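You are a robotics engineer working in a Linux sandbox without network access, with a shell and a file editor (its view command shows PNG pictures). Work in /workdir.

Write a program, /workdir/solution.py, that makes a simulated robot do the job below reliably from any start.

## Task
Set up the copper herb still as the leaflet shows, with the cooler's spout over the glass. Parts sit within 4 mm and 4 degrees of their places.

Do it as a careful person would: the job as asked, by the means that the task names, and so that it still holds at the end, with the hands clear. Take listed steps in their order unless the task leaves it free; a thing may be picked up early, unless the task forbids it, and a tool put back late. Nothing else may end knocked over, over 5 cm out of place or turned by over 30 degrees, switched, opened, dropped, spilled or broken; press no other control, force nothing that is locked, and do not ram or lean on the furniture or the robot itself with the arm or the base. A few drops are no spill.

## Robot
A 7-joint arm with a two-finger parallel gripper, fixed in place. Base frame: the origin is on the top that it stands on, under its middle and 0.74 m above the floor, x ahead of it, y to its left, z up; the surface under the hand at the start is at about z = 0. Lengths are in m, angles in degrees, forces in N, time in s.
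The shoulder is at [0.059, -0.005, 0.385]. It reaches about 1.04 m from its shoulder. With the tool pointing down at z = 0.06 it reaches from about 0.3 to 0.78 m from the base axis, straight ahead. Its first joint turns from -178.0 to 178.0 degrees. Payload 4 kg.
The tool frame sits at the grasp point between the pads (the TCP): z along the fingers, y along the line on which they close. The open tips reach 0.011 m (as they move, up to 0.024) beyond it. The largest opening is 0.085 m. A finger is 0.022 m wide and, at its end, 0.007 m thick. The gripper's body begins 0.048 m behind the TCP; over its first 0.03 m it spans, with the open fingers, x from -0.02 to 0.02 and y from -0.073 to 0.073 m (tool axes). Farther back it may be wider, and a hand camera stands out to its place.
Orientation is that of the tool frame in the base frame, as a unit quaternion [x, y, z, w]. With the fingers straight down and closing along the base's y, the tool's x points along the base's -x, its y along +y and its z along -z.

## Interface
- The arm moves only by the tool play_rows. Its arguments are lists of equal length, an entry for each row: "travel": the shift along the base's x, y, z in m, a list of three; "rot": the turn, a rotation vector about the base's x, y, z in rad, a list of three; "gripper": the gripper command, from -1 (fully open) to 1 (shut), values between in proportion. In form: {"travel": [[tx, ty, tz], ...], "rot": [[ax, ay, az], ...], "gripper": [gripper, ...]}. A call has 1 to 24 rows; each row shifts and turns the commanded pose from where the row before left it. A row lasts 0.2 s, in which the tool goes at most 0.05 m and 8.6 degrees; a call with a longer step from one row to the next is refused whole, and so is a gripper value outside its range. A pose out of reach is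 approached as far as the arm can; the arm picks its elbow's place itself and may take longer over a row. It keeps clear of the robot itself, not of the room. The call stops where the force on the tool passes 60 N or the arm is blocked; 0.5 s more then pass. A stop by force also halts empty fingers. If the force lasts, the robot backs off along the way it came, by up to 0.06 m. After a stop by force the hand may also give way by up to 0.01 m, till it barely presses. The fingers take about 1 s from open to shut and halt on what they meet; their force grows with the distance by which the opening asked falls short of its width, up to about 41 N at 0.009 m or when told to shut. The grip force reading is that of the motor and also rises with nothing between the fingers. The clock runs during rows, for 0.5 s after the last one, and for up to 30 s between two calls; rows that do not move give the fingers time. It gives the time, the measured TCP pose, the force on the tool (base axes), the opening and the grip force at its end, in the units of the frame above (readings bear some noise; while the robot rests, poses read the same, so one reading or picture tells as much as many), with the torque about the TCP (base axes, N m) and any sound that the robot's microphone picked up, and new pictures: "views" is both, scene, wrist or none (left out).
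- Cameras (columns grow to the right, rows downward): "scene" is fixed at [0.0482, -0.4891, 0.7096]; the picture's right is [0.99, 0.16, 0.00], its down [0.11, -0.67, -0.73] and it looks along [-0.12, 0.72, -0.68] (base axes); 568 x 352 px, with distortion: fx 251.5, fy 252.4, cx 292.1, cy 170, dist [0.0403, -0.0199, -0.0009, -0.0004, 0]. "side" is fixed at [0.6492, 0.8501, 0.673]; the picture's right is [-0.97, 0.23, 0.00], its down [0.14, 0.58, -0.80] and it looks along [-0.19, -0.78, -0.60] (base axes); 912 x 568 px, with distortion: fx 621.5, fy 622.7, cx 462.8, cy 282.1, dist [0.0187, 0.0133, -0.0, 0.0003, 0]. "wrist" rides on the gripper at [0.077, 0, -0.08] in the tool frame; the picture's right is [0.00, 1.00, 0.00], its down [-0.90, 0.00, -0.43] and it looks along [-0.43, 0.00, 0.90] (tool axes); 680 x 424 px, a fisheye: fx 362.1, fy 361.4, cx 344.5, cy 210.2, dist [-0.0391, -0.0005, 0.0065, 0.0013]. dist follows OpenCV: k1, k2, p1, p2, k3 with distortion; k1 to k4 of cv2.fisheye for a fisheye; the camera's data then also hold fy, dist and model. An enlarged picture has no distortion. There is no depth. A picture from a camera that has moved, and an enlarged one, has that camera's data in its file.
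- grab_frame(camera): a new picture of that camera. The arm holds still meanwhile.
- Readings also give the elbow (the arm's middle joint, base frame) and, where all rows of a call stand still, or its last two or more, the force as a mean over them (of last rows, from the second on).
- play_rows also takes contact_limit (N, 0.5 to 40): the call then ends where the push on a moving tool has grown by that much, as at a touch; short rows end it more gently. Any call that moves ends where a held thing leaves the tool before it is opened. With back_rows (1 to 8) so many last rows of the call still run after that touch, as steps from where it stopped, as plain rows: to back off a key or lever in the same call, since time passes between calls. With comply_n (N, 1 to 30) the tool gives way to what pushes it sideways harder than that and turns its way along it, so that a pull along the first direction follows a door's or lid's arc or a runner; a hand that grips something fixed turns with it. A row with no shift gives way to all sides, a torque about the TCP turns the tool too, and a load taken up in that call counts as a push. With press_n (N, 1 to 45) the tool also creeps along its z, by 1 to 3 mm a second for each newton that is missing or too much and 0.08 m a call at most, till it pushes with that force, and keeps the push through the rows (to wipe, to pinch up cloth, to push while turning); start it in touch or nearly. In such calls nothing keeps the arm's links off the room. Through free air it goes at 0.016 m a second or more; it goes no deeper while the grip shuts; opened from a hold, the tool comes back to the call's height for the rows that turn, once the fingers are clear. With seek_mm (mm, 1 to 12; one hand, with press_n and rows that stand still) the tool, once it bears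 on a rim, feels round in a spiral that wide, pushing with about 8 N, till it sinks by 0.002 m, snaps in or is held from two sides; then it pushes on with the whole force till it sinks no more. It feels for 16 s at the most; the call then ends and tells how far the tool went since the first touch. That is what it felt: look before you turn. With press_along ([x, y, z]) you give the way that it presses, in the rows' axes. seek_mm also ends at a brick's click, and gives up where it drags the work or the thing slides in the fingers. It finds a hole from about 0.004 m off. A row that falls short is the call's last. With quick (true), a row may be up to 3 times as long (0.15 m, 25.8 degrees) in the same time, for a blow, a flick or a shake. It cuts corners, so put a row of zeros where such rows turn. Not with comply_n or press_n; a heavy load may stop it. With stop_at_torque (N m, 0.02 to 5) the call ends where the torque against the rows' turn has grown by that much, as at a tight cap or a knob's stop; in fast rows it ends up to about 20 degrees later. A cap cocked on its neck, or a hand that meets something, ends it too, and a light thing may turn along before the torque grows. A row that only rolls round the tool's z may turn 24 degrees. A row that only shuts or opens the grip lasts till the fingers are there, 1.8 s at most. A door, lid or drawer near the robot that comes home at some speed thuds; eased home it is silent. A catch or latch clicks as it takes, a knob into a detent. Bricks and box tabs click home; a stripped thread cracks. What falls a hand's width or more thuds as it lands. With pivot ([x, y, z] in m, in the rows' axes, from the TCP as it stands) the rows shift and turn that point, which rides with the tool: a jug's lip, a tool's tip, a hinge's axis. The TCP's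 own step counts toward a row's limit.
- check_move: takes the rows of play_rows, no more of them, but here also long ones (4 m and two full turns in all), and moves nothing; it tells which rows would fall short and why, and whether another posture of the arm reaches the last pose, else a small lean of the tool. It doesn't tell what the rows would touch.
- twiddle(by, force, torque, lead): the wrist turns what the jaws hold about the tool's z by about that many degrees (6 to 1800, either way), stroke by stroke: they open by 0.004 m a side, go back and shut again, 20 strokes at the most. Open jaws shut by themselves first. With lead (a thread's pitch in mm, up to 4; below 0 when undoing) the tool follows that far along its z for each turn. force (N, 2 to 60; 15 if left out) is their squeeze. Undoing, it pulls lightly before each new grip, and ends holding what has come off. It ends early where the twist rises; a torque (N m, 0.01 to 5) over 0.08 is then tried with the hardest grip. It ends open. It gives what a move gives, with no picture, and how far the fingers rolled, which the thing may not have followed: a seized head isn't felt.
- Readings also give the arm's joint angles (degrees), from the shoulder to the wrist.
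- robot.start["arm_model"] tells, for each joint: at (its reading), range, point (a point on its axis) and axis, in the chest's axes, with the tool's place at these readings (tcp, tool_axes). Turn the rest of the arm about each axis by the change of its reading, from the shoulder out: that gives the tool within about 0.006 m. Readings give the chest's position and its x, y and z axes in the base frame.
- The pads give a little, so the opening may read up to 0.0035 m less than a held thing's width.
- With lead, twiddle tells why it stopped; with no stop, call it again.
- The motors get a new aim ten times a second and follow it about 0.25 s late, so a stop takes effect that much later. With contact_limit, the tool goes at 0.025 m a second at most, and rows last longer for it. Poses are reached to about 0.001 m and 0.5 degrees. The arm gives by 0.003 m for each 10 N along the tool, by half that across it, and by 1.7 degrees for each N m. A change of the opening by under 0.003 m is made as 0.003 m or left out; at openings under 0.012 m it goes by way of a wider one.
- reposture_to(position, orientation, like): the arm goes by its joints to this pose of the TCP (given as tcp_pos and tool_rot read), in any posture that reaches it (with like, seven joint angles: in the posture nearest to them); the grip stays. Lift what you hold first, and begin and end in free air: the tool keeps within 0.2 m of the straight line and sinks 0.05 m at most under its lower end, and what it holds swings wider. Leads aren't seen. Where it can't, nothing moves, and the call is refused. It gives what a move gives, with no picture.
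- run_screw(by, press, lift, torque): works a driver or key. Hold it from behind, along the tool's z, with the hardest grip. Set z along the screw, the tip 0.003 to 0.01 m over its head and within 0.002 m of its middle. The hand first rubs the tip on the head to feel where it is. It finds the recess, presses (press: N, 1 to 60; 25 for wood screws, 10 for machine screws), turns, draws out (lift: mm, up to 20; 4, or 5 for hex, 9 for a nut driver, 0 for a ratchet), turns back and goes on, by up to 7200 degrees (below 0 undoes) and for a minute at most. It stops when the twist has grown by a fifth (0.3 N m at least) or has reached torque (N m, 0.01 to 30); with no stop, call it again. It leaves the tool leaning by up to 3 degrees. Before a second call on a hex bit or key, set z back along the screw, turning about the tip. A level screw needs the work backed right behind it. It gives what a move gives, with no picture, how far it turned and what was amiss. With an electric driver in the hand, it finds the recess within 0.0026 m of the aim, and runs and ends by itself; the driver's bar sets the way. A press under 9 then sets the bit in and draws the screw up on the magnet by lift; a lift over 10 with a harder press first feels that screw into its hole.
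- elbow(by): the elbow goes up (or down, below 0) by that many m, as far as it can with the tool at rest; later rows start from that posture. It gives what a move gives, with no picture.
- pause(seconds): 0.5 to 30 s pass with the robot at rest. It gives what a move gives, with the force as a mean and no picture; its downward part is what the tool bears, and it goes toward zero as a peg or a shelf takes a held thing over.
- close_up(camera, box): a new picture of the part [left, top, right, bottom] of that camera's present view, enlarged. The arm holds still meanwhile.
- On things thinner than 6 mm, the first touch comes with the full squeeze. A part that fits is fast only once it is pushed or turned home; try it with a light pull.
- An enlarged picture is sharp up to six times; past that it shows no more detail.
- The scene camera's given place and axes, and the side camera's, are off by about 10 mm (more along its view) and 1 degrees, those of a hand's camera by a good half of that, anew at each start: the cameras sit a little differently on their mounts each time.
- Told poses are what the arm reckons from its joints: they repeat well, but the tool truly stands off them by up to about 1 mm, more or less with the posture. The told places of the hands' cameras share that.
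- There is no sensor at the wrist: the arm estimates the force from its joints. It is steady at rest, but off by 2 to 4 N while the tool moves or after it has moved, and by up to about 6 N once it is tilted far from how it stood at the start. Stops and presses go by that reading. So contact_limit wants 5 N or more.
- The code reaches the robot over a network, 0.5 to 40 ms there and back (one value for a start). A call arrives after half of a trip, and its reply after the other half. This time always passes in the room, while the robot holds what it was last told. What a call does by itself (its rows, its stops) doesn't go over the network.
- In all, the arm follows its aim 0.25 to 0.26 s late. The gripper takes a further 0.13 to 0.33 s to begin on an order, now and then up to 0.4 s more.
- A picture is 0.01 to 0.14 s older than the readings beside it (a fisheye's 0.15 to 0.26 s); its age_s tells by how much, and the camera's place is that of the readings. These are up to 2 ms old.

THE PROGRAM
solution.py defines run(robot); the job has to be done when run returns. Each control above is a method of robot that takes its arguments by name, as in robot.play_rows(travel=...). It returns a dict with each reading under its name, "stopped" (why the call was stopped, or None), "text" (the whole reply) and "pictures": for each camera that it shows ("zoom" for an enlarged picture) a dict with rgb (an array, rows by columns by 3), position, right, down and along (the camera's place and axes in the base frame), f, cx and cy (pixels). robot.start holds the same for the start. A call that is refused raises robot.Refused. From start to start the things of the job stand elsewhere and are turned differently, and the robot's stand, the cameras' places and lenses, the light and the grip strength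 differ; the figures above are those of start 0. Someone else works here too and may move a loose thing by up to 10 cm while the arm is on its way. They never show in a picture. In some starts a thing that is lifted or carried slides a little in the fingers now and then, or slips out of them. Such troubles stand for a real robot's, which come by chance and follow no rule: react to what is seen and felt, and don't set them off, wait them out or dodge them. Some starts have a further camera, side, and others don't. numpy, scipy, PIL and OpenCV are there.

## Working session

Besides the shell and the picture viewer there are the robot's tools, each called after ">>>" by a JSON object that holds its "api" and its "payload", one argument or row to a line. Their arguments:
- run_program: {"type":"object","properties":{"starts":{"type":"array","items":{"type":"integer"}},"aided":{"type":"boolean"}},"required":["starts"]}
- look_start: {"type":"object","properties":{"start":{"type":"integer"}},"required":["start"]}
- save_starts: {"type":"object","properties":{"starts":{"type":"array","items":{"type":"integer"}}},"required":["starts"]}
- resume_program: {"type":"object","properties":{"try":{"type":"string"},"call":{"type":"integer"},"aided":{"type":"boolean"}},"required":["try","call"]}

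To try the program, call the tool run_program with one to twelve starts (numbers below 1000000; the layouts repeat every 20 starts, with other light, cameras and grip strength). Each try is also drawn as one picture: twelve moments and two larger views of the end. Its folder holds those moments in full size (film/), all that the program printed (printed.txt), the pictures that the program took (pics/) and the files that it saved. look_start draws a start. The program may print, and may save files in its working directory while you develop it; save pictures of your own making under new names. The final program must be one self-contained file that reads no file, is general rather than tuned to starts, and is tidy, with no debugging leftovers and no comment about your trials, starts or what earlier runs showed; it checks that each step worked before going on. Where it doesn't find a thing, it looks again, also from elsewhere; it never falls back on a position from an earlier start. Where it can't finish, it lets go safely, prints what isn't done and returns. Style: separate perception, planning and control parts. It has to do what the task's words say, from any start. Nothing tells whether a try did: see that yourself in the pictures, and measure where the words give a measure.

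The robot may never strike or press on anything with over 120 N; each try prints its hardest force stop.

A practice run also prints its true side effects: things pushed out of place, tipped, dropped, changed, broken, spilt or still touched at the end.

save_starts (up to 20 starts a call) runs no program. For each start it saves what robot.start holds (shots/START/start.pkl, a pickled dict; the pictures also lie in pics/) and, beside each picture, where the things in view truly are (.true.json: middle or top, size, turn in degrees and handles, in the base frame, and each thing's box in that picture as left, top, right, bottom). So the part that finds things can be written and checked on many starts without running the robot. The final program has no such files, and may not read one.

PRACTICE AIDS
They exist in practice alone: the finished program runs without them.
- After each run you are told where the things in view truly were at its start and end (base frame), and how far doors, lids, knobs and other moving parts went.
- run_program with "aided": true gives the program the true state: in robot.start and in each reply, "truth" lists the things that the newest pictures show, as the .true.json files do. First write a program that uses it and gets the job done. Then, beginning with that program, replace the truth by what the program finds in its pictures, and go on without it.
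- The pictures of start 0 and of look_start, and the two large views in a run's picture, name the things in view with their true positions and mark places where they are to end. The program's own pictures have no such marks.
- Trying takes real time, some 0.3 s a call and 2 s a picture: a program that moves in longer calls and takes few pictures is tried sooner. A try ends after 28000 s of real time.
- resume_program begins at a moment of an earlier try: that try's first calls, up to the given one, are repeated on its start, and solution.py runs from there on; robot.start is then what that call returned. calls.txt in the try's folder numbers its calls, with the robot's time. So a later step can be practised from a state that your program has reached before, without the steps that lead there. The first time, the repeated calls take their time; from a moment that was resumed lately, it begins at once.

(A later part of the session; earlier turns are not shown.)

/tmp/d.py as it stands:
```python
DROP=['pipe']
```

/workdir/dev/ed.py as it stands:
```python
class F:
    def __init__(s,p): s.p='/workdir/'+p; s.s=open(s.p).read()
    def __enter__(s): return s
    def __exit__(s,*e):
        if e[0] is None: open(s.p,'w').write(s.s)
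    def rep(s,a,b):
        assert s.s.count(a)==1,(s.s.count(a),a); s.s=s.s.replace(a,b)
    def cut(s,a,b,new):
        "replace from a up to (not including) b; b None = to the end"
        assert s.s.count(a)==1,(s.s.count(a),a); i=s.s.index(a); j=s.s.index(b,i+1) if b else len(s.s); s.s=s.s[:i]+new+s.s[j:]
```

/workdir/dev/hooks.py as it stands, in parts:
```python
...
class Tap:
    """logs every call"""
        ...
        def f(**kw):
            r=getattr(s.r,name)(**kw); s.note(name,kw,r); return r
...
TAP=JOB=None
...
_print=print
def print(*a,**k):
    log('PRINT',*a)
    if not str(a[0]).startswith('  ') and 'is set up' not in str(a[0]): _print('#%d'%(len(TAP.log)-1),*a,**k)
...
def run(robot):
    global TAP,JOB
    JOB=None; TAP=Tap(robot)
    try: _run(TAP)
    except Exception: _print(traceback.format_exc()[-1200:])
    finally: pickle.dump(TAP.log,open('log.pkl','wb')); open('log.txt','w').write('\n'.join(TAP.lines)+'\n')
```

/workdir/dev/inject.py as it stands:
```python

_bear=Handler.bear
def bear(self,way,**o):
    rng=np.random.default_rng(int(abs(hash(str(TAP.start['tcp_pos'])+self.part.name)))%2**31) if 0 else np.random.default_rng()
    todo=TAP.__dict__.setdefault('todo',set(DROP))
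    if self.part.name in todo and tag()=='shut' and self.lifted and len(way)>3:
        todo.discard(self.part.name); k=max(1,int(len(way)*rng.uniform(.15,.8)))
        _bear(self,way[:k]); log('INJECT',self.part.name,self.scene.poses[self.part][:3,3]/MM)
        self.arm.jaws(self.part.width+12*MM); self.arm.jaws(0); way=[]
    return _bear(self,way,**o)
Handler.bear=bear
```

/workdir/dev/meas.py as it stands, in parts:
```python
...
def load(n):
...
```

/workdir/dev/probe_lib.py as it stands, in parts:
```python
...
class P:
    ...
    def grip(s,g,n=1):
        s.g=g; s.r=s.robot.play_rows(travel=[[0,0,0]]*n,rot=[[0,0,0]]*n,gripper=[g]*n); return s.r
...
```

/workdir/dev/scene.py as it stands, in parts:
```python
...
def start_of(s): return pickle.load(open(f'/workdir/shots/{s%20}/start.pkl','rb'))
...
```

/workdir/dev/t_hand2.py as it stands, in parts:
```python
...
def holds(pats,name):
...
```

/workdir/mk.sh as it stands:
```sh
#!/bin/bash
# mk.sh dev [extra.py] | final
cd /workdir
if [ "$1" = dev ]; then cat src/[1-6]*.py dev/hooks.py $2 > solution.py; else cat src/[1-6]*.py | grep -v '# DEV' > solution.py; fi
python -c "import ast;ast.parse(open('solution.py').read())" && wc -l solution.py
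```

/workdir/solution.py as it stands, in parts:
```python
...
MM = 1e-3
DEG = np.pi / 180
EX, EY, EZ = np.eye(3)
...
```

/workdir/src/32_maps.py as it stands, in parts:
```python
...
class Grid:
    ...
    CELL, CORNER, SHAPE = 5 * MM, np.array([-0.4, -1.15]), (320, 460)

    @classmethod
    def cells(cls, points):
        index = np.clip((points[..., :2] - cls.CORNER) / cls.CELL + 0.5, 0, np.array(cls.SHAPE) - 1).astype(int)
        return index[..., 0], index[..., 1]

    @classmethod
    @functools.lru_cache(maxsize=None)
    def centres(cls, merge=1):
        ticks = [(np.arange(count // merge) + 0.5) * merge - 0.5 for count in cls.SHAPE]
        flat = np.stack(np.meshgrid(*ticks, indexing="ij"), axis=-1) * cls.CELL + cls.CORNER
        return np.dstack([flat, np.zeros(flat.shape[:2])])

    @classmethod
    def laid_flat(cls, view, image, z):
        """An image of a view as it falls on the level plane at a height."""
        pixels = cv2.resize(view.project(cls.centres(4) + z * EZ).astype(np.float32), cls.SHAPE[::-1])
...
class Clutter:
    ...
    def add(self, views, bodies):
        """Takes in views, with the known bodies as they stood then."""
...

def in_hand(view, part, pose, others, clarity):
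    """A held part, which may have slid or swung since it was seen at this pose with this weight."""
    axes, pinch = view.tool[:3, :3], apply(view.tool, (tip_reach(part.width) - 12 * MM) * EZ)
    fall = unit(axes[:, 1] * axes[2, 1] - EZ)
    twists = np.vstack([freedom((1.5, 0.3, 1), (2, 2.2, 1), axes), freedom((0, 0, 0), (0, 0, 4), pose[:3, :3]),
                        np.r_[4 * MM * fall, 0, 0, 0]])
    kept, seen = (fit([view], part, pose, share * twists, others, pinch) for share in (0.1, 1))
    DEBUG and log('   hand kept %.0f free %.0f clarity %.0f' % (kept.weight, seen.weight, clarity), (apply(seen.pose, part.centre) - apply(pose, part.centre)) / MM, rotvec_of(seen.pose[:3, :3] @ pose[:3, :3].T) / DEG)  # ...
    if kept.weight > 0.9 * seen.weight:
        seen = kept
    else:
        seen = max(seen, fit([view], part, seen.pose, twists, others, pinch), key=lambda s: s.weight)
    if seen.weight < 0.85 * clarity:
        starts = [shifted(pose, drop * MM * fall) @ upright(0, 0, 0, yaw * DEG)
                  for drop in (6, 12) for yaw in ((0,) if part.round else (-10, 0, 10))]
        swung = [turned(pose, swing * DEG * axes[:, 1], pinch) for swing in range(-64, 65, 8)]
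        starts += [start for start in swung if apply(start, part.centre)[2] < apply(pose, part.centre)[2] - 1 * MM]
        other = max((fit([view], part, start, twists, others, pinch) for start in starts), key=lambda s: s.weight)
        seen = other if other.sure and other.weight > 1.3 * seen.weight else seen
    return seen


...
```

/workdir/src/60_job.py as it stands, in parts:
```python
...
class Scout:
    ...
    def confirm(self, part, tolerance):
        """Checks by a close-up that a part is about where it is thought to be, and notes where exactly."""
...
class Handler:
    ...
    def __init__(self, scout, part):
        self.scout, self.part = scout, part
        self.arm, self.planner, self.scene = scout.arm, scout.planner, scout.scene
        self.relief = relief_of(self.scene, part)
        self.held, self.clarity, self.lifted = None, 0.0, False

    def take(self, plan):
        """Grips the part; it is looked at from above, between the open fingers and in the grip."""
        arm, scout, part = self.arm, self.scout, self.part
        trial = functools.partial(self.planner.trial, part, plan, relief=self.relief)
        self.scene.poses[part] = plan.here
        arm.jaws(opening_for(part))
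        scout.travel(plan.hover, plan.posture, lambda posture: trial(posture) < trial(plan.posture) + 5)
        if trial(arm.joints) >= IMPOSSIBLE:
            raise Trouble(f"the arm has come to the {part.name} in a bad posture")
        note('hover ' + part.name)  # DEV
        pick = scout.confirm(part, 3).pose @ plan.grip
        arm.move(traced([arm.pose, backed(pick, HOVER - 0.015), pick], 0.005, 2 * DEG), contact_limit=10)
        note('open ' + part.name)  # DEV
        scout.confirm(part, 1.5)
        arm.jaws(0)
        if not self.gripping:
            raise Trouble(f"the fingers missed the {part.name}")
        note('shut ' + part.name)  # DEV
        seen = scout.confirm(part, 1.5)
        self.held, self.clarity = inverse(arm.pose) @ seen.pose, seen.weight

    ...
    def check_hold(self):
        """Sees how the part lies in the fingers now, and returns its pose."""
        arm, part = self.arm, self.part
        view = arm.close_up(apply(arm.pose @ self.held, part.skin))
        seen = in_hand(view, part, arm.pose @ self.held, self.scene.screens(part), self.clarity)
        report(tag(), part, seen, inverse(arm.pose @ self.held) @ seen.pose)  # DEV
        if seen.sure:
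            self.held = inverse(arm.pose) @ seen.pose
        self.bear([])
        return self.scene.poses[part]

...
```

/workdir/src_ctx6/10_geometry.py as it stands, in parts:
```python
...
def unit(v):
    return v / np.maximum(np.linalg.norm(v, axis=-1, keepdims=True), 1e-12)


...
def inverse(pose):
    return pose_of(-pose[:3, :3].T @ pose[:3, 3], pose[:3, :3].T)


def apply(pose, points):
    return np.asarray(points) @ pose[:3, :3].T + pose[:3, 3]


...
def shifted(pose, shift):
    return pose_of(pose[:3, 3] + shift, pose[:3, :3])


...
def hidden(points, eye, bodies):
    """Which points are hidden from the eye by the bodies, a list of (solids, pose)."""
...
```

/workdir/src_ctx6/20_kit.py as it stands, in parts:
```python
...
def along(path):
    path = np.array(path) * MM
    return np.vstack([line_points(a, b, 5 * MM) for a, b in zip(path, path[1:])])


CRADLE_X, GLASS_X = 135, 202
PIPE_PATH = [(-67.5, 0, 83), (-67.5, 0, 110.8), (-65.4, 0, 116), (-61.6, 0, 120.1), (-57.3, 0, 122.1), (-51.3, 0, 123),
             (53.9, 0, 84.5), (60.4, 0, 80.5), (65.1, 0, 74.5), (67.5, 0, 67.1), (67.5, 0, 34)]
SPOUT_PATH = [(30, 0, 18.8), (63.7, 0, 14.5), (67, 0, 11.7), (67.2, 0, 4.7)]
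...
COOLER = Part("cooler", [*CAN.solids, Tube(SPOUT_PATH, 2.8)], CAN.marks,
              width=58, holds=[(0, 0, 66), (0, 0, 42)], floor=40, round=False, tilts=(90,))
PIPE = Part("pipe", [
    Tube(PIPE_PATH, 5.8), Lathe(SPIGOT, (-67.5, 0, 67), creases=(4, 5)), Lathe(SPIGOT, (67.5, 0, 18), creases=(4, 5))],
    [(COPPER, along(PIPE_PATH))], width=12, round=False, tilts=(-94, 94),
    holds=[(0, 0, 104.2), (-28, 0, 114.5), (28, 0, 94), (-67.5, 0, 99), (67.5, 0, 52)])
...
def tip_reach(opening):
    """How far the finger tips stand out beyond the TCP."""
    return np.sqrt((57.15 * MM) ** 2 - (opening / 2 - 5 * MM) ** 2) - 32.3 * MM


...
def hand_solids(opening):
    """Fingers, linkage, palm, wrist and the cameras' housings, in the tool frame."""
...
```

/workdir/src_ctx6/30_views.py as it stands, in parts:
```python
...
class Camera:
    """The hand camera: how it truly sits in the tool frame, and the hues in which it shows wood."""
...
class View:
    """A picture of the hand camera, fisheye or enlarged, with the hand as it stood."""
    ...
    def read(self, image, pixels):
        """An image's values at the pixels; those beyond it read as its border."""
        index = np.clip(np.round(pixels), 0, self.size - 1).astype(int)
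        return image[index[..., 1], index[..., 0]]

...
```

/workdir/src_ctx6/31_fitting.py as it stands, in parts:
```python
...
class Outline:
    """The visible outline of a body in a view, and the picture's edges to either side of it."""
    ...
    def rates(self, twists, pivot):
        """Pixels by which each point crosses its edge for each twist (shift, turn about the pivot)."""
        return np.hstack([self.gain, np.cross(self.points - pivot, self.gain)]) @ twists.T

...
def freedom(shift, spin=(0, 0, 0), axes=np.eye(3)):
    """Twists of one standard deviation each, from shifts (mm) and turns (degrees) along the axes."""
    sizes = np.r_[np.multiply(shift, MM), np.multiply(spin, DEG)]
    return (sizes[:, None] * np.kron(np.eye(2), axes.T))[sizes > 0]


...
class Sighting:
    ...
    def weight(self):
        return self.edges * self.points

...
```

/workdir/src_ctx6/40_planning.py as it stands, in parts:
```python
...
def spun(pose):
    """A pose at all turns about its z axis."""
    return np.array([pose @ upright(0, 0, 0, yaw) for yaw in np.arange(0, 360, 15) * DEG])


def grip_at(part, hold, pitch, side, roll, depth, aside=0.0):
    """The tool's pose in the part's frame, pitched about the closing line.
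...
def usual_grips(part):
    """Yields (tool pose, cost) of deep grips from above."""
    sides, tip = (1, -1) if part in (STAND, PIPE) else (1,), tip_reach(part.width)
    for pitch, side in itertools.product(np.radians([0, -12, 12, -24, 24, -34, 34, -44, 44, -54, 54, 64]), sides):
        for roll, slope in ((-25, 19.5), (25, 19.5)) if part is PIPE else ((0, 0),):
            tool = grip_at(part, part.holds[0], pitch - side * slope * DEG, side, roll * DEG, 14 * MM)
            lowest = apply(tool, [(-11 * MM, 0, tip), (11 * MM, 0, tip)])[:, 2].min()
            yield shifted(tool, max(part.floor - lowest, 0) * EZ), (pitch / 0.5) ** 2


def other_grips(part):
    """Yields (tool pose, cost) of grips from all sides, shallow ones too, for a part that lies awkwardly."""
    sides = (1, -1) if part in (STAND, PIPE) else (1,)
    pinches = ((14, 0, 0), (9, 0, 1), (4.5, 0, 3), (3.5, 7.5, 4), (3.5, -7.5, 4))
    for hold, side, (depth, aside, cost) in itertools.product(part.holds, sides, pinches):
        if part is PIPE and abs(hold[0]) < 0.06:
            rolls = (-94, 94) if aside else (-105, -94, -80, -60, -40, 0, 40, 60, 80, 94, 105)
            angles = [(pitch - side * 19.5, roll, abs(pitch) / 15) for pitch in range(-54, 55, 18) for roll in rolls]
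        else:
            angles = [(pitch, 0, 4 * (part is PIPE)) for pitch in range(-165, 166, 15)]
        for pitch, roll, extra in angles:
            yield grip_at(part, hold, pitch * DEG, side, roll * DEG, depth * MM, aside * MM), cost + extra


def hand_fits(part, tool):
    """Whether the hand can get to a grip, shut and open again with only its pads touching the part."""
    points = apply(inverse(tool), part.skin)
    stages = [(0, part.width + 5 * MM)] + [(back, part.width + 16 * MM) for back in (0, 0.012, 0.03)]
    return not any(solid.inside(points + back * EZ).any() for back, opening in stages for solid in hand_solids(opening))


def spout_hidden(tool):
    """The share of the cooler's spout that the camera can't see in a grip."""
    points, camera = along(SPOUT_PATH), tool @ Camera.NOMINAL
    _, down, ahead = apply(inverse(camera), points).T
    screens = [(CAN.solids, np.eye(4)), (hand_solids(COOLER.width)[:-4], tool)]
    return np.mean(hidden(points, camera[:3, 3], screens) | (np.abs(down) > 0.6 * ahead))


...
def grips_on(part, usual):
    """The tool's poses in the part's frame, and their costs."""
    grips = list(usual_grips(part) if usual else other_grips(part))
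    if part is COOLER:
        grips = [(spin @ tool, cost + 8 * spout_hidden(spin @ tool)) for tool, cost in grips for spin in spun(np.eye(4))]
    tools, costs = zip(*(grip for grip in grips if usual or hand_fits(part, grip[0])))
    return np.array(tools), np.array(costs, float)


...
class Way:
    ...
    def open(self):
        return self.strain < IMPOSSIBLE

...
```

```bash
cd /workdir && cat > dev/t_vis.py <<'EOF'
exec(open('/workdir/dev/load.py').read())
def hid(tool,points,width,solids):
    camera=tool@Camera.NOMINAL; right,down,ahead=apply(inverse(camera),points).T
    p=points+8*MM*unit(camera[:3,3]-points)
    return np.mean(hidden(p,camera[:3,3],[(solids,np.eye(4)),(hand_solids(width)[:-4],tool)])|(np.abs(down)>0.6*ahead)), np.mean(np.abs(down)>0.6*ahead)
k=0
for tool,cost in usual_grips(PIPE):
    eye=(tool@Camera.NOMINAL)[:3,3]
    short,cross,long_=along([(-67.5,0,67),(-67.5,0,112)]),along(PIPE_PATH[5:7]),along([(67.5,0,18),(67.5,0,68)])
    if k%2==0: print('cost %.1f eye %s'%(cost,np.round(eye/MM)),'short %.2f %.2f'%hid(tool,short,PIPE.width,PIPE.solids),'cross %.2f %.2f'%hid(tool,cross,PIPE.width,PIPE.solids),'long %.2f %.2f'%hid(tool,long_,PIPE.width,PIPE.solids))
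    k+=1
EOF
python dev/t_vis.py; grep -h "shut pipe\|above pipe" runs/02[012]*/log.txt | awk '{print $3,$5,$7}' | sort | awk '{printf "%s %s %s; ",$1,$2,$3}' | cut -c1-2500
```

```text
cost 0.0 eye [100.  39. 156.] short 0.89 0.00 cross 0.41 0.00 long 1.00 0.10
cost 0.0 eye [-45.  38. 208.] short 1.00 0.00 cross 0.45 0.00 long 1.00 0.00
cost 0.2 eye [111.  31. 135.] short 0.89 0.00 cross 0.68 0.00 long 0.90 0.60
cost 0.2 eye [-67.  30. 198.] short 1.00 0.00 cross 0.73 0.00 long 1.00 0.00
cost 0.2 eye [ 85.  45. 175.] short 0.67 0.11 cross 0.09 0.09 long 1.00 0.00
cost 0.2 eye [-21.  44. 213.] short 1.00 0.00 cross 0.14 0.09 long 1.00 0.70
cost 0.7 eye [117.  22. 113.] short 0.78 0.00 cross 0.95 0.00 long 0.90 0.70
cost 0.7 eye [-85.  21. 184.] short 1.00 0.00 cross 0.95 0.00 long 0.90 0.00
cost 0.7 eye [ 66.  48. 191.] short 1.00 0.44 cross 0.14 0.14 long 1.00 0.00
cost 0.7 eye [  3.  48. 213.] short 1.00 0.00 cross 0.14 0.14 long 1.00 1.00
cost 1.4 eye [118.  14.  94.] short 0.78 0.00 cross 1.00 0.00 long 0.60 0.60
cost 1.4 eye [-98.  13. 170.] short 1.00 0.00 cross 1.00 0.00 long 1.00 0.00
cost 1.4 eye [ 48.  50. 201.] short 1.00 0.78 cross 0.18 0.18 long 1.00 0.00
cost 1.4 eye [ 24.  50. 210.] short 1.00 0.00 cross 0.18 0.18 long 1.00 1.00
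cost 2.4 eye [115.   6.  75.] short 1.00 0.00 cross 1.00 0.00 long 0.50 0.50
cost 2.4 eye [-108.    5.  154.] short 0.89 0.00 cross 1.00 0.00 long 1.00 0.00
cost 2.4 eye [ 28.  50. 208.] short 1.00 1.00 cross 0.18 0.18 long 1.00 0.00
cost 2.4 eye [ 43.  50. 203.] short 0.56 0.00 cross 0.23 0.23 long 1.00 1.00
cost 3.6 eye [109.  -3.  57.] short 1.00 0.00 cross 1.00 0.00 long 0.40 0.40
cost 3.6 eye [-114.   -4.  136.] short 0.56 0.00 cross 1.00 0.00 long 1.00 0.00
cost 3.6 eye [  8.  49. 212.] short 1.00 1.00 cross 0.18 0.18 long 1.00 0.00
cost 3.6 eye [ 62.  49. 193.] short 0.22 0.00 cross 0.23 0.23 long 1.00 1.00
cost 5.0 eye [-12.  46. 213.] short 1.00 1.00 cross 0.23 0.18 long 1.00 0.00
cost 5.0 eye [ 78.  46. 181.] short 0.11 0.00 cross 0.23 0.23 long 1.00 1.00
above e0.28 n139; above e0.34 n134; above e0.35 n134; above e0.40 n138; above e0.42 n120; above e0.42 n142; above e0.43 n128; above e0.43 n141; above e0.43 n98; above e0.45 n115; above e0.45 n132; above e0.46 n139; above e0.47 n134; above e0.47 n141; above e0.47 n148; above e0.47 n161; above e0.48 n151; above e0.48 n154; above e0.48 n154; above e0.48 n154; above e0.48 n154; above e0.48 n159; above e0.48 n160; above e0.48 n164; above e0.49 n153; above e0.49 n159; above e0.49 n160; above e0.49 n160; above e0.49 n160; above e0.49 n161; above e0.49 n163; above e0.49 n163; above e0.49 n163; above e0.49 n164; above e0.49 n164; above e0.49 n165; above e0.50 n132; above e0.50 n133; above e0.50 n160; above e0.50 n161; above e0.50 n162; above e0.50 n162; above e0.50 n162; above e0.50 n163; above e0.50 n163; above e0.50 n163; above e0.51 n136; above e0.51 n138; above e0.51 n163; above e0.52 n131; above e0.52 n132; above e0.52 n137; above e0.52 n138; above e0.52 n163; above e0.53 n138; above e0.53 n162; above e0.54 n136;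 above e0.54 n137; above e0.54 n137; above e0.54 n138; above e0.54 n138; above e0.54 n157; above e0.54 n163; above e0.55 n138; above e0.55 n139; above e0.56 n135; above e0.56 n136; above e0.56 n148; above e0.56 n156; above e0.57 n127; above e0.57 n133; above e0.58 n172; above e0.59 n181; above e0.60 n133; above e0.60 n134; above e0.61 n161; above e0.61 n162; above e0.62 n140; above e0.63 n127; above e0.63 n149; above e0.63 n178; above e0.64 n124; above e0.64 n126; above e0.64 n128; above e0.64 n129; above e0.64 n134; above e0.65 n124; above e0.65 n125; above e0.65 n128; above e0.66 n125; above e0.67 n129; above e0.69 n132; shut e0.33 n143; shut e0.33 n144; shut e0.34 n141; shut e0.34 n141; shut e0.34 n142; shut e0.34 n143; shut e0.35 n138; shut e0.35 n139; shut e0.35 n139; shut e0.35 n140; shut e0.35 n140; shut e0.35 n140; shut e0.35 n141; shut e0.35 n141; shut e0.35 n141; shut e0.35 n142; shut e0.35 n142; shut e0.35 n143; shut e0.36 n133; shut e0.36 n140; shut e0.36 n141; shut e0.36 n141; shut e0.36 n141; shut e0.36 n141; shut e0.36 n142; shut e0.36 n143; shut e0.36 n143; shut e0.36 n144; shut e0.36 n144; shut e0.36 n144; shut e0.36 n150; shut e0.36 n166; shut e0.37 n143; shut e0.37 n144; shut e0.37 n145; shut e0.37 n72; shut e0.38 n138; shut e0.38 n140; shut e0.38 n142; shut e0.40 n100; shut e0.40 n129; shut e0.40 n139; shut e0.42 n118; shut e0.44 n116; shut e0.44 n123; shut e0.44 n128; shut e0.44 n147; shut e0.44 n158; shut e0.44 n158; shut e0.45 n1
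```

```bash
cd /workdir && cat > dev/t_vis.py <<'EOF'
exec(open('/workdir/dev/scene.py').read())
st=start_of(0); pic=st['pictures']['wrist']; cam=Camera(pic['rgb'])
def sd(part,tool,tips):
    C=tool@Camera.NOMINAL
    p=dict(pic,right=C[:3,0],down=C[:3,1],along=C[:3,2]); v=View(p,cam,tool[:3,3],part.width)
    o=Outline(v,part,np.eye(4),1*MM)
    if len(o.points)<10: return 0,99,99
    axes,pinch=tool[:3,:3],apply(tool,(tip_reach(part.width)-12*MM)*EZ); fall=unit(axes[:,1]*axes[2,1]-EZ)
    tw=np.vstack([freedom((1.5,.3,1),(2,2.2,1),axes),freedom((0,0,0),(0,0,4)),np.r_[4*MM*fall,0,0,0]])
    R=o.rates(tw,pinch)/o.scale[:,None]; R=np.column_stack([R,np.full(len(R),.2*MM)])/(0.5*MM); w=min(1,60/len(R))*.5
    P=np.linalg.inv(w*R.T@R+np.eye(R.shape[1]))[:-1,:-1]; out=[]
    for t in tips:
        J=(tw[:,:3]+np.cross(tw[:,3:],t-pinch)).T; S=J@P@J.T; out.append((np.sqrt(S[0,0]+S[1,1])/MM,np.sqrt(S[2,2])/MM))
    return len(o.points),*np.max(out,axis=0)
tips=np.array([(-67.5,0,67),(67.5,0,18)])*MM
for side in (1,-1):
  for roll in (0,25,35,45,55):
    print(side,roll,' '.join('%d:%d/%.1f/%.1f'%(p,*sd(PIPE,grip_at(PIPE,PIPE.holds[0],(p-side*19.5)*DEG,side,roll*DEG,14*MM),tips)) for p in (-54,-44,-34,-24,-12,0,12,24,34,44,54)))
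EOF
python dev/t_vis.py
```

```text
1 0 -54:35/2.0/3.0 -44:47/1.7/2.6 -34:69/1.5/1.6 -24:91/1.8/2.2 -12:119/1.8/2.6 0:134/1.1/2.9 12:108/0.8/3.3 24:96/0.7/2.1 34:83/0.7/2.2 44:85/1.0/3.4 54:89/1.1/3.1
1 25 -54:51/1.5/2.1 -44:70/1.2/1.1 -34:92/1.2/0.9 -24:99/1.3/1.1 -12:119/1.4/1.5 0:145/0.9/1.6 12:147/1.2/2.6 24:149/0.6/1.5 34:138/0.8/1.8 44:137/1.4/2.6 54:135/1.4/2.2
1 35 -54:61/1.7/1.9 -44:92/1.1/1.0 -34:97/1.0/0.7 -24:106/1.2/0.9 -12:122/1.3/1.2 0:145/1.3/1.8 12:153/0.7/1.4 24:142/1.4/2.5 34:141/1.5/2.6 44:143/1.6/2.5 54:141/1.6/2.1
1 45 -54:90/0.8/0.5 -44:111/0.9/0.8 -34:117/0.9/0.6 -24:125/1.1/0.7 -12:137/1.1/0.9 0:147/1.5/1.5 12:153/1.1/1.4 24:150/1.6/2.1 34:146/1.7/2.3 44:147/1.8/2.2 54:149/1.9/1.9
1 55 -54:109/0.7/0.5 -44:142/0.8/0.6 -34:143/0.7/0.5 -24:140/0.9/0.5 -12:141/1.0/0.7 0:153/0.9/0.9 12:157/1.8/1.3 24:153/1.9/1.7 34:151/2.0/1.9 44:151/2.2/1.9 54:154/2.3/1.7
-1 0 -54:78/2.1/2.8 -44:86/1.7/1.8 -34:99/1.5/1.9 -24:97/1.3/2.2 -12:105/1.1/1.9 0:97/1.1/2.6 12:97/1.1/2.2 24:79/1.9/2.8 34:81/2.0/2.8 44:75/1.9/2.5 54:75/1.9/2.6
-1 25 -54:81/2.4/2.7 -44:92/1.4/1.5 -34:101/1.2/1.3 -24:125/1.0/1.3 -12:128/1.0/1.5 0:140/1.1/2.0 12:142/0.7/1.8 24:132/1.5/1.7 34:129/1.6/1.8 44:135/1.6/1.7 54:136/1.7/1.8
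-1 35 -54:115/0.8/0.6 -44:96/1.0/1.1 -34:102/1.1/1.0 -24:131/1.0/1.1 -12:155/1.0/1.3 0:149/1.0/1.6 12:141/1.6/1.6 24:140/1.7/1.5 34:141/1.8/1.5 44:138/1.9/1.6 54:141/2.0/1.8
-1 45 -54:121/0.7/0.6 -44:100/0.9/0.9 -34:105/1.0/0.9 -24:132/1.0/0.9 -12:156/1.0/1.1 0:161/0.9/1.2 12:146/1.8/1.4 24:146/1.9/1.3 34:146/2.1/1.4 44:147/2.3/1.6 54:148/2.5/1.8
-1 55 -54:123/0.7/0.6 -44:110/0.8/0.8 -34:114/0.7/0.7 -24:136/0.9/0.7 -12:161/1.0/0.9 0:164/1.0/1.0 12:151/2.1/1.2 24:148/2.5/1.2 34:148/2.8/1.4 44:150/3.1/1.6 54:149/3.3/1.8
```

```bash
cd /workdir && awk -F'[# ]' '$2>=425 && $2<=452' runs/022_start60/log.txt | cut -c1-170; cat dev/t_hand2.py
```

```text
#428 t933 hover pipe e0.51 c0.93 n174 lean 0.0 err [-0.4  0.1  0.6] yaw -0.1 tilt 0
#431 t939 open pipe e0.41 c1.00 n94 lean 0.0 err [-0.4  0.3  0.8] yaw -0.0 tilt 0
#434 t941 shut pipe e0.37 c1.00 n72 lean 0.0 err [-0.3 -1.1  0.7] yaw 0.8 tilt 1
#439 t950    hand kept 17 free 15 clarity 27 [0.4 2.  1.4] [ 1.5 -0.6 -1.6]
#439 t950 above pipe e0.28 c1.00 n139 lean 6.8 err [ -4.6  -7.  -14.8] yaw 7.6 tilt 2 change [ -2.1   8.  -17.9] [0.4 6.6 6.6]
#442 t953    hand kept 38 free 45 clarity 27 [ 0.8 -1.2 -0.4] [-3.3 -2.6 -0.1]
#442 t953 above pipe e0.34 c0.94 n134 lean 7.5 err [ -4.2  -8.1 -16.4] yaw 6.9 tilt 8 change [-3.9  0.2 -2. ] [-1.1  7.2  0.1]
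#445 t956    hand kept 47 free 45 clarity 27 [ 0.8 -1.5 -1.8] [-1.3 -1.9  0.1]
#445 t956 above pipe e0.35 c1.00 n134 lean 0.2 err [ -5.6  -6.  -17. ] yaw 8.1 tilt 15 change [-0.1  0.1 -0.1] [-0.   0.1  0.1]
#447 t961 touch pipe [-0.8  0.3 -4.1] [-4.7 -0.3  3.6] False
#449 t962    hand kept 4 free 31 clarity 27 [ 1.3 -2.7 -0.2] [-1.2 -0.8  2.7]
#449 t962 touch pipe e0.23 c0.77 n156 lean 1.0 err [ -6.2  -6.1 -15.6] yaw 8.6 tilt 9 change [-1.4  0.8  1.6] [ 1.  -0.5  2.5]
"""in_hand on all logged holds: usage part-name-prefix runs..."""
exec(open('/workdir/dev/scene.py').read())
DEBUG=False
def holds(pats,name):
  for pat in pats:
    for d in sorted(glob.glob(f'/workdir/runs/{pat}*')):
        if not os.path.exists(d+'/log.pkl'): continue
        E,m=read_run(d); last=None; k=0
        for e in E:
            if e['cam']!='zoom' or ' ' not in e['tag']: continue
            w,n=e['tag'].split(' ',1)
            if not n.startswith(name) or n not in BY: continue
            if w=='shut': last=e; k=0
            elif w in('above','touch') and last is not None and e.get('held') is not None and k<2 and e['call']<400:
                k+=1; yield d,BY[n],last,e
def truth(e,part):
    t=[t for n,t in e['T'].items() if NAMES.get(n) is part]
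    return t[0] if t else None
ALL={}
if __name__=='__main__':
  for d,part,s,e in holds(sys.argv[2:],sys.argv[1]):
    e['mount'].pose=e['cal']; v0=view_of(s); v=view_of(e)
    oth=lambda x:[(BY[n].solids,p) for n,p in x['poses'].items() if BY[n] is not part]
    s0=fit([v0],part,s['poses'][part.name],freedom((1.5,1.5,.4),(0,0,3)),oth(s))
    tool=lambda x:pose_of(x['tcp'],Rotation.from_quat(x['rot']).as_matrix())
    pose=tool(e)@inverse(tool(s))@s0.pose
    DEBUG=True; out=[]; log=lambda *a:out.append(' '.join(str(x) for x in a))
    seen=in_hand(v,part,pose,oth(e),s0.weight); t=truth(e,part)
    er=(apply(seen.pose,part.centre)-t['centre'])/MM; pr=(apply(pose,part.centre)-t['centre'])/MM; ALL.setdefault(part.name,[]).append(np.r_[er,abs(lean_of(seen.pose)/DEG-t['tilt'])])
    if np.abs(er).max()>2.2 or abs(lean_of(seen.pose)/DEG-t['tilt'])>1.8: print(d.split('/')[-1],e['call'],e['tag'],'n',seen.points,out[0][8:] if out else '','| err',np.round((apply(seen.pose,part.centre)-t['centre'])/MM,1) if t else '', 'prior',np.round((apply(pose,part.centre)-t['centre'])/MM,1) if t else '','lean %.1f'%(lean_of(seen.pose)/DEG),t and t['tilt'])
  for n,a in ALL.items(): print(n,len(a),'rms',np.sqrt(np.mean(np.square(a),axis=0)))
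```

```bash
cd /workdir && PYTHONPATH=dev python - <<'EOF'
from ed import F
with F('src/32_maps.py') as f:
    f.rep('''def in_hand(view, part, pose, others, clarity):
    """A held part, which may have slid or swung since it was seen at this pose with this weight."""''',
'''def in_hand(view, part, pose, others, gripped):
    """A held part, which may have slid or swung from this pose; gripped is its sighting as the fingers shut."""''')
    f.rep("(kept.weight, seen.weight, clarity)","(kept.weight, seen.weight, gripped.weight)")
    f.rep("if seen.weight < 0.85 * clarity:","if seen.weight < 0.85 * gripped.weight:")
    f.rep("        seen = other if other.sure and other.weight > 1.3 * seen.weight else seen\n",
'''        if other.sure and other.weight > 1.3 * seen.weight and other.edges > min(0.8 * gripped.edges, 0.3):
            seen = other
''')
with F('src/60_job.py') as f:
    f.rep("self.held, self.clarity, self.lifted = None, 0.0, False","self.held, self.gripped, self.lifted = None, None, False")
    f.rep('''        seen = scout.confirm(part, 1.5)
        self.held, self.clarity = inverse(arm.pose) @ seen.pose, seen.weight''','''        self.gripped = scout.confirm(part, 1.5)
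        self.held = inverse(arm.pose) @ self.gripped.pose''')
    f.rep("self.scene.screens(part), self.clarity)","self.scene.screens(part), self.gripped)")
with F('src/40_planning.py') as f:
    f.cut('def spout_hidden(tool):','@functools.lru_cache(maxsize=None)\ndef grips_on','''def unseen(part, tool):
    """The share of the cooler's spout, or of the pipe, that the camera can't see in a grip."""
    points, camera = along(SPOUT_PATH if part is COOLER else PIPE_PATH), tool @ Camera.NOMINAL
    _, down, ahead = apply(inverse(camera), points).T
    screens = [(part.solids, np.eye(4)), (hand_solids(part.width)[:-4], tool)]
    fronts = points + 8 * MM * unit(camera[:3, 3] - points)
    return np.mean(hidden(fronts, camera[:3, 3], screens) | (np.abs(down) > 0.6 * ahead))


''')
    f.rep('''        grips = [(spin @ tool, cost + 8 * spout_hidden(spin @ tool)) for tool, cost in grips for spin in spun(np.eye(4))]
    tools, costs = zip(*(grip for grip in grips if usual or hand_fits(part, grip[0])))
    return np.array(tools), np.array(costs, float)''','''        grips = [(spin @ tool, cost) for tool, cost in grips for spin in spun(np.eye(4))]
    tools, costs = zip(*(grip for grip in grips if usual or hand_fits(part, grip[0])))
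    return np.array(tools), np.add(costs, [0.0 if part.round else 8 * unseen(part, tool) for tool in tools])''')
    f.rep('''        for roll, slope in ((-25, 19.5), (25, 19.5)) if part is PIPE else ((0, 0),):
            tool = grip_at(part, part.holds[0], pitch - side * slope * DEG, side, roll * DEG, 14 * MM)
            lowest = apply(tool, [(-11 * MM, 0, tip), (11 * MM, 0, tip)])[:, 2].min()
            yield shifted(tool, max(part.floor - lowest, 0) * EZ), (pitch / 0.5) ** 2''',
'''        for roll in np.radians([-42, -25, 25, 42]) if part is PIPE else (0,):
            tool = grip_at(part, part.holds[0], pitch - side * (part is PIPE) * PIPE_SLOPE * DEG, side, roll, 14 * MM)
            lowest = apply(tool, [(-11 * MM, 0, tip), (11 * MM, 0, tip)])[:, 2].min()
            yield shifted(tool, max(part.floor - lowest, 0) * EZ), (pitch / 0.5) ** 2 + 2 * roll ** 2''')
    f.rep("angles = [(pitch - side * 19.5, roll, abs(pitch) / 15) for pitch in range(-54, 55, 18) for roll in rolls]",
          "angles = [(pitch - side * PIPE_SLOPE, roll, abs(pitch) / 15)\n                      for pitch in range(-54, 55, 18) for roll in rolls]")
with F('src/20_kit.py') as f:
    f.rep("CRADLE_X, GLASS_X = 135, 202\n","CRADLE_X, GLASS_X = 135, 202\nPIPE_SLOPE = 19.5  # of its long stretch (degrees)\n")
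with F('dev/t_hand2.py') as f:
    f.rep("oth(e),s0.weight)","oth(e),s0)")
EOF
grep -n "def unseen" -B3 -A22 src/40_planning.py | head -40; python - <<'EOF'
exec(open('/workdir/dev/load.py').read())
t=time.time(); T,c=grips_on(PIPE,True); print(np.round(c.reshape(12,2,4)[:,:,2:].reshape(12,4).T,1)); T,c=grips_on(PIPE,False); print(len(T),time.time()-t); T,c=grips_on(COOLER,True); print(np.round(c[:24],1)); T,c=grips_on(COOLER,False); print(len(T),time.time()-t)
EOF
python dev/t_hand2.py '' 020 021 022 | cut -c1-200 | tail -22
```

```text
247-    return not any(solid.inside(points + back * EZ).any() for back, opening in stages for solid in hand_solids(opening))
248-
249-
250:def unseen(part, tool):
251-    """The share of the cooler's spout, or of the pipe, that the camera can't see in a grip."""
252-    points, camera = along(SPOUT_PATH if part is COOLER else PIPE_PATH), tool @ Camera.NOMINAL
253-    _, down, ahead = apply(inverse(camera), points).T
254-    screens = [(part.solids, np.eye(4)), (hand_solids(part.width)[:-4], tool)]
255-    fronts = points + 8 * MM * unit(camera[:3, 3] - points)
256-    return np.mean(hidden(fronts, camera[:3, 3], screens) | (np.abs(down) > 0.6 * ahead))
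257-
258-
259-@functools.lru_cache(maxsize=None)
260-def grips_on(part, usual):
261-    """The tool's poses in the part's frame, and their costs."""
262-    grips = list(usual_grips(part) if usual else other_grips(part))
263-    if part is COOLER:
264-        grips = [(spin @ tool, cost) for tool, cost in grips for spin in spun(np.eye(4))]
265-    tools, costs = zip(*(grip for grip in grips if usual or hand_fits(part, grip[0])))
266-    return np.array(tools), np.add(costs, [0.0 if part.round else 8 * unseen(part, tool) for tool in tools])
267-
268-
269-@dataclass
270-class Goals:
271-    """Poses in which a part may be set down, their costs, and how deep it sits there."""
272-    poses: np.ndarray
[[ 5.   6.1  3.8  7.5  5.2  8.2  6.1  9.1  7.2 10.5  8.6 10.3]
 [ 5.3  6.6  4.8  7.8  5.7  8.7  6.7  9.5  7.9 11.   9.2 11. ]
 [ 5.9  7.   4.8  8.2  5.5  9.1  6.4 10.   7.  10.7  8.   9.3]
 [ 6.4  7.5  5.3  8.9  5.9  9.8  6.2 10.7  7.2 11.4  8.5 10. ]]
1700 7.929380416870117
[0.  0.  0.  0.  0.  0.  0.  1.8 8.  8.  8.  8.  8.  8.  8.  8.  8.  1.8 0.  0.  0.  0.  0.  0. ]
4182 34.495848417282104
spirit burner 24 rms [0.71 0.61 0.51 0.28]
glass 27 rms [0.52 0.62 0.75 0.34]
pot stand 28 rms [0.68 0.6  0.71 0.32]
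pot 24 rms [0.64 0.62 0.71 0.29]
herb basket 29 rms [0.6  0.89 0.5  0.26]
dome 24 rms [0.62 0.49 0.65 0.31]
cooler 32 rms [0.49 0.69 0.55 0.36]
pipe 24 rms [0.72 0.88 0.52 0.56]
```

```bash
cd /workdir && PYTHONPATH=dev python - <<'EOF'
from ed import F
with F('src/40_planning.py') as f:
    f.rep('''    return np.array(tools), np.add(costs, [0.0 if part.round else 8 * unseen(part, tool) for tool in tools])''',
'''    costs = np.add(costs, [0.0 if part.round else 8 * unseen(part, tool) for tool in tools])
    return np.array(tools), costs - costs.min()''')
with F('dev/t_hand2.py') as f:
    f.rep(" and e['call']<400","")
EOF
python dev/t_hand2.py 'pipe' 022 | cut -c1-200 | tail -12; cat > dev/inject2.py <<'EOF'
EOF
rm dev/inject2.py; ./mk.sh dev
```

```text
022_start60 439 above pipe n 79 kept 17 free 15 clarity 27 [0.38 1.95 1.41] [ 1.49 -0.65 -1.62] | err [ 0.7 -0.4  3.3] prior [ 0.6 -0.5  3.1] lean 0.2 2
pipe 9 rms [0.64 1.05 1.26 0.82]
2142 solution.py
```

>>> {"api": "resume_program", "payload": {
  "try": "023_start68",
  "call": 0,
  "aided": true
}}

```text
refused: call: 1 to 198 in that try
```

```bash
cd /workdir && PYTHONPATH=dev python - <<'EOF'
from ed import F
with F('dev/hooks.py') as f:
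    f.rep('''    JOB=None; TAP=Tap(robot)
''','''    if 'wrist' not in (robot.start.get('pictures') or {}) or 'tcp_pos' not in robot.start:
        _print('resumed', list(robot.start)); robot.start.update(robot.pause(seconds=0.5)); robot.start['pictures']=robot.grab_frame(camera='wrist')['pictures']
    JOB=None; TAP=Tap(robot)
''')
EOF
./mk.sh dev
```

```text
2144 solution.py
```

>>> {"api": "resume_program", "payload": {
  "try": "023_start68",
  "call": 1,
  "aided": true
}}

```text
start 68: the program ran to its end; ended at 630 s after 332 calls; force stops 0; side effects: none; picture: runs/024_start68/film.png
truly, at the start (base frame, m): still base middle [0.435, -0.116, 0.058], turned 129.0 degrees; spirit burner middle [0.336, 0.072, 0.02], turned -51.0 degrees; iron pot stand middle [0.272, 0.143, 0.029], turned 56.0 degrees; copper still pot middle [0.463, 0.143, 0.047], turned 33.0 degrees; herb basket middle [0.347, 0.22, 0.022], turned -35.0 degrees; copper onion dome middle [0.591, -0.273, 0.044], turned 38.0 degrees; liqueur glass middle [0.655, -0.353, 0.034], turned 65.0 degrees; copper cooler middle [0.717, -0.095, 0.053], turned -157.0 degrees; swan neck pipe middle [0.55, -0.036, 0.074], turned -55.0 degrees; pipe rest middle [0.55, -0.036, 0.04], turned -55.0 degrees; leaflet middle [0.72, 0.172, 0.133], turned -51.0 degrees
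truly, at the end (base frame, m): still base middle [0.361, -0.18, 0.058], turned 128.0 degrees; spirit burner middle [0.417, -0.25, 0.035], turned -43.0 degrees; iron pot stand middle [0.416, -0.251, 0.044], turned 6.0 degrees; copper still pot middle [0.416, -0.251, 0.113], turned -27.0 degrees; herb basket middle [0.415, -0.251, 0.154], turned -50.0 degrees; copper onion dome middle [0.416, -0.252, 0.21], turned 23.0 degrees; liqueur glass middle [0.292, -0.092, 0.049], turned -92.0 degrees; copper cooler middle [0.32, -0.129, 0.153], turned 128.0 degrees; swan neck pipe middle [0.375, -0.199, 0.249], turned 128.0 degrees
resumed ['stopped', 'text', 'time', 'tcp_pos', 'tool_rot', 'wrist_force', 'moment', 'grip_width', 'gripper_force', 'joint angles', 'elbow', "joints allow a turn about the tool's z of", 'chest position', 'chest axes', 'truth', 'pictures', 'arm_model']
#75 Setback: the base is not where it was.
```

```bash
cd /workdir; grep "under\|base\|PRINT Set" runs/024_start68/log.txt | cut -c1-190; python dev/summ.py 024
```

```text
#48 t91 base still base e0.53 c0.98 n2820 lean 0.0 err [-0.4 -0.1 -0. ] yaw -0.3 tilt 0
#65 t130 under still base e0.04 c0.50 n460 lean 0.0 err [75.5 64.3  0. ] yaw 0.8 tilt 0 change [-0.9 -1.6 -0. ] [0.  0.  0.1]
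#75 t152 PRINT Setback: the base is not where it was.
#91 t187 PRINT       still base 4 [(0.49, 0.45, 0.89, 0), (0.19, 0.2, 0.9, 0), (0.18, 0.24, 0.42, 0), (0.15, 0.17, 0.8, 0)]
#91 t187 cand still base e0.45 c0.89 n2110 lean 0.0 err [-0.6 -1.1  0. ] yaw 0.4 tilt 0
#101 t210 found still base e0.49 c0.86 n2671 lean 0.0 err [-0.1 -0.6  0. ] yaw 0.3 tilt 0
#128 t271 review still base e0.45 c0.91 n2773 lean 0.0 err [-0.1 -0.6  0.9] yaw 0.3 tilt 0 change [0.  0.  0.9] [ 0. -0.  0.]
#146 t302 under still base e0.43 c0.84 n618 lean 0.0 err [ 0.2 -0.8  0. ] yaw 0.3 tilt 0 change [-0.3 -0.1 -0. ] [0. 0. 0.]
#171 t348 under still base e0.48 c1.00 n69 lean 0.0 err [ 0.8 -1.5  0. ] yaw 0.3 tilt 0 change [-1.2 -0.1 -0. ] [ 0.  0. -0.]
#195 t390 under still base e0.35 c1.00 n456 lean 0.0 err [-0.  -0.6  0. ] yaw 0.5 tilt 0 change [ 0.  -0.1 -0. ] [0.  0.  0.2]
#218 t431 under still base e0.62 c0.94 n210 lean 0.0 err [ 0.2 -1.3  0. ] yaw 0.3 tilt 0 change [-0.7  0.3 -0. ] [0.  0.  0.1]
#242 t475 under still base e0.39 c0.99 n297 lean 0.0 err [-0.  -1.5  0. ] yaw 0.2 tilt 0 change [-0.7  0.5 -0. ] [ 0.   0.  -0.1]
#267 t517 under still base e0.70 c1.00 n82 lean 0.0 err [ 0.1 -0.8  0. ] yaw 0.3 tilt 0 change [-0.2 -0.1 -0. ] [0. 0. 0.]
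#290 t557 under still base e0.41 c0.71 n369 lean 0.0 err [ 0.2 -1.3  0. ] yaw 0.3 tilt 0 change [-0.6  0.2 -0. ] [0. 0. 0.]
#314 t599 under still base e0.61 c0.94 n115 lean 0.0 err [-0.1 -0.   0. ] yaw 0.3 tilt 0 change [ 0.5 -0.4 -0. ] [0. 0. 0.]
#329 t630 review still base e0.30 c0.82 n1541 lean 0.1 err [-0.  -0.9  1. ] yaw 0.3 tilt 0 change [-0.2  0.1  1. ] [-0.   0.1  0. ]
024_start68
   #13 t30 REFUSED it found no way there; nothing moved
   #65 t130 under still base e0.04 c0.50 n460 lean 0.0 err [75.5 64.3  0. ] yaw 0.8 tilt 0 change [-0.9 -1.6 -0. ] [0.  0.  0.1]
   #75 t152 PRINT Setback: the base is not where it was.
   #171 t348 under still base e0.48 c1.00 n69 lean 0.0 err [ 0.8 -1.5  0. ] yaw 0.3 tilt 0 change [-1.2 -0.1 -0. ] [ 0.  0. -0.]
```

View /workdir/runs/024_start68/film.png

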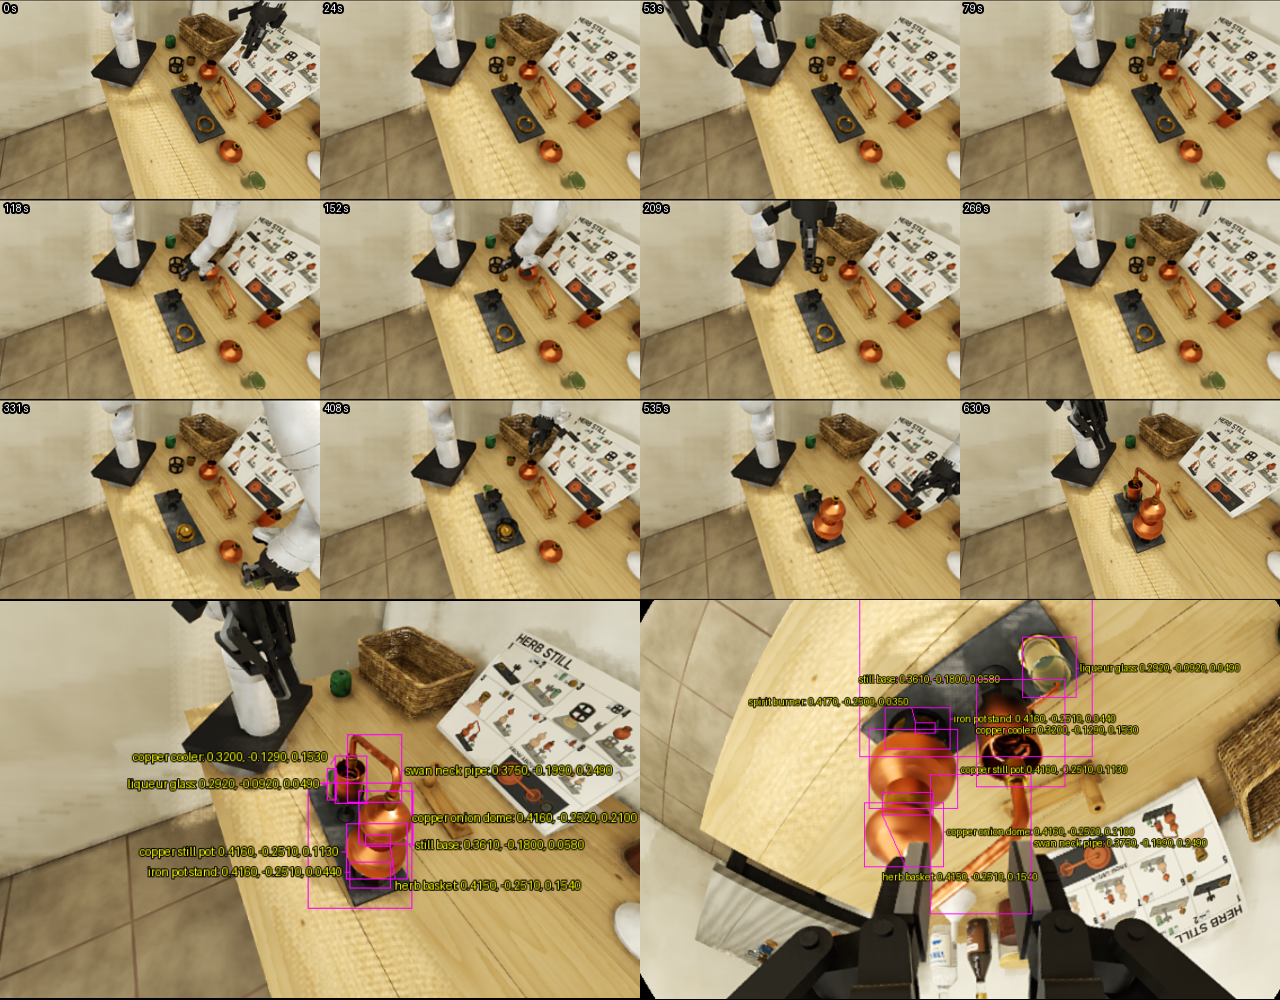

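```bash
cd /workdir && echo "DROP=['spirit burner','pot','dome']" > /tmp/d.py; ./mk.sh dev '/tmp/d.py dev/inject.py'
```

```text
2156 solution.py
```

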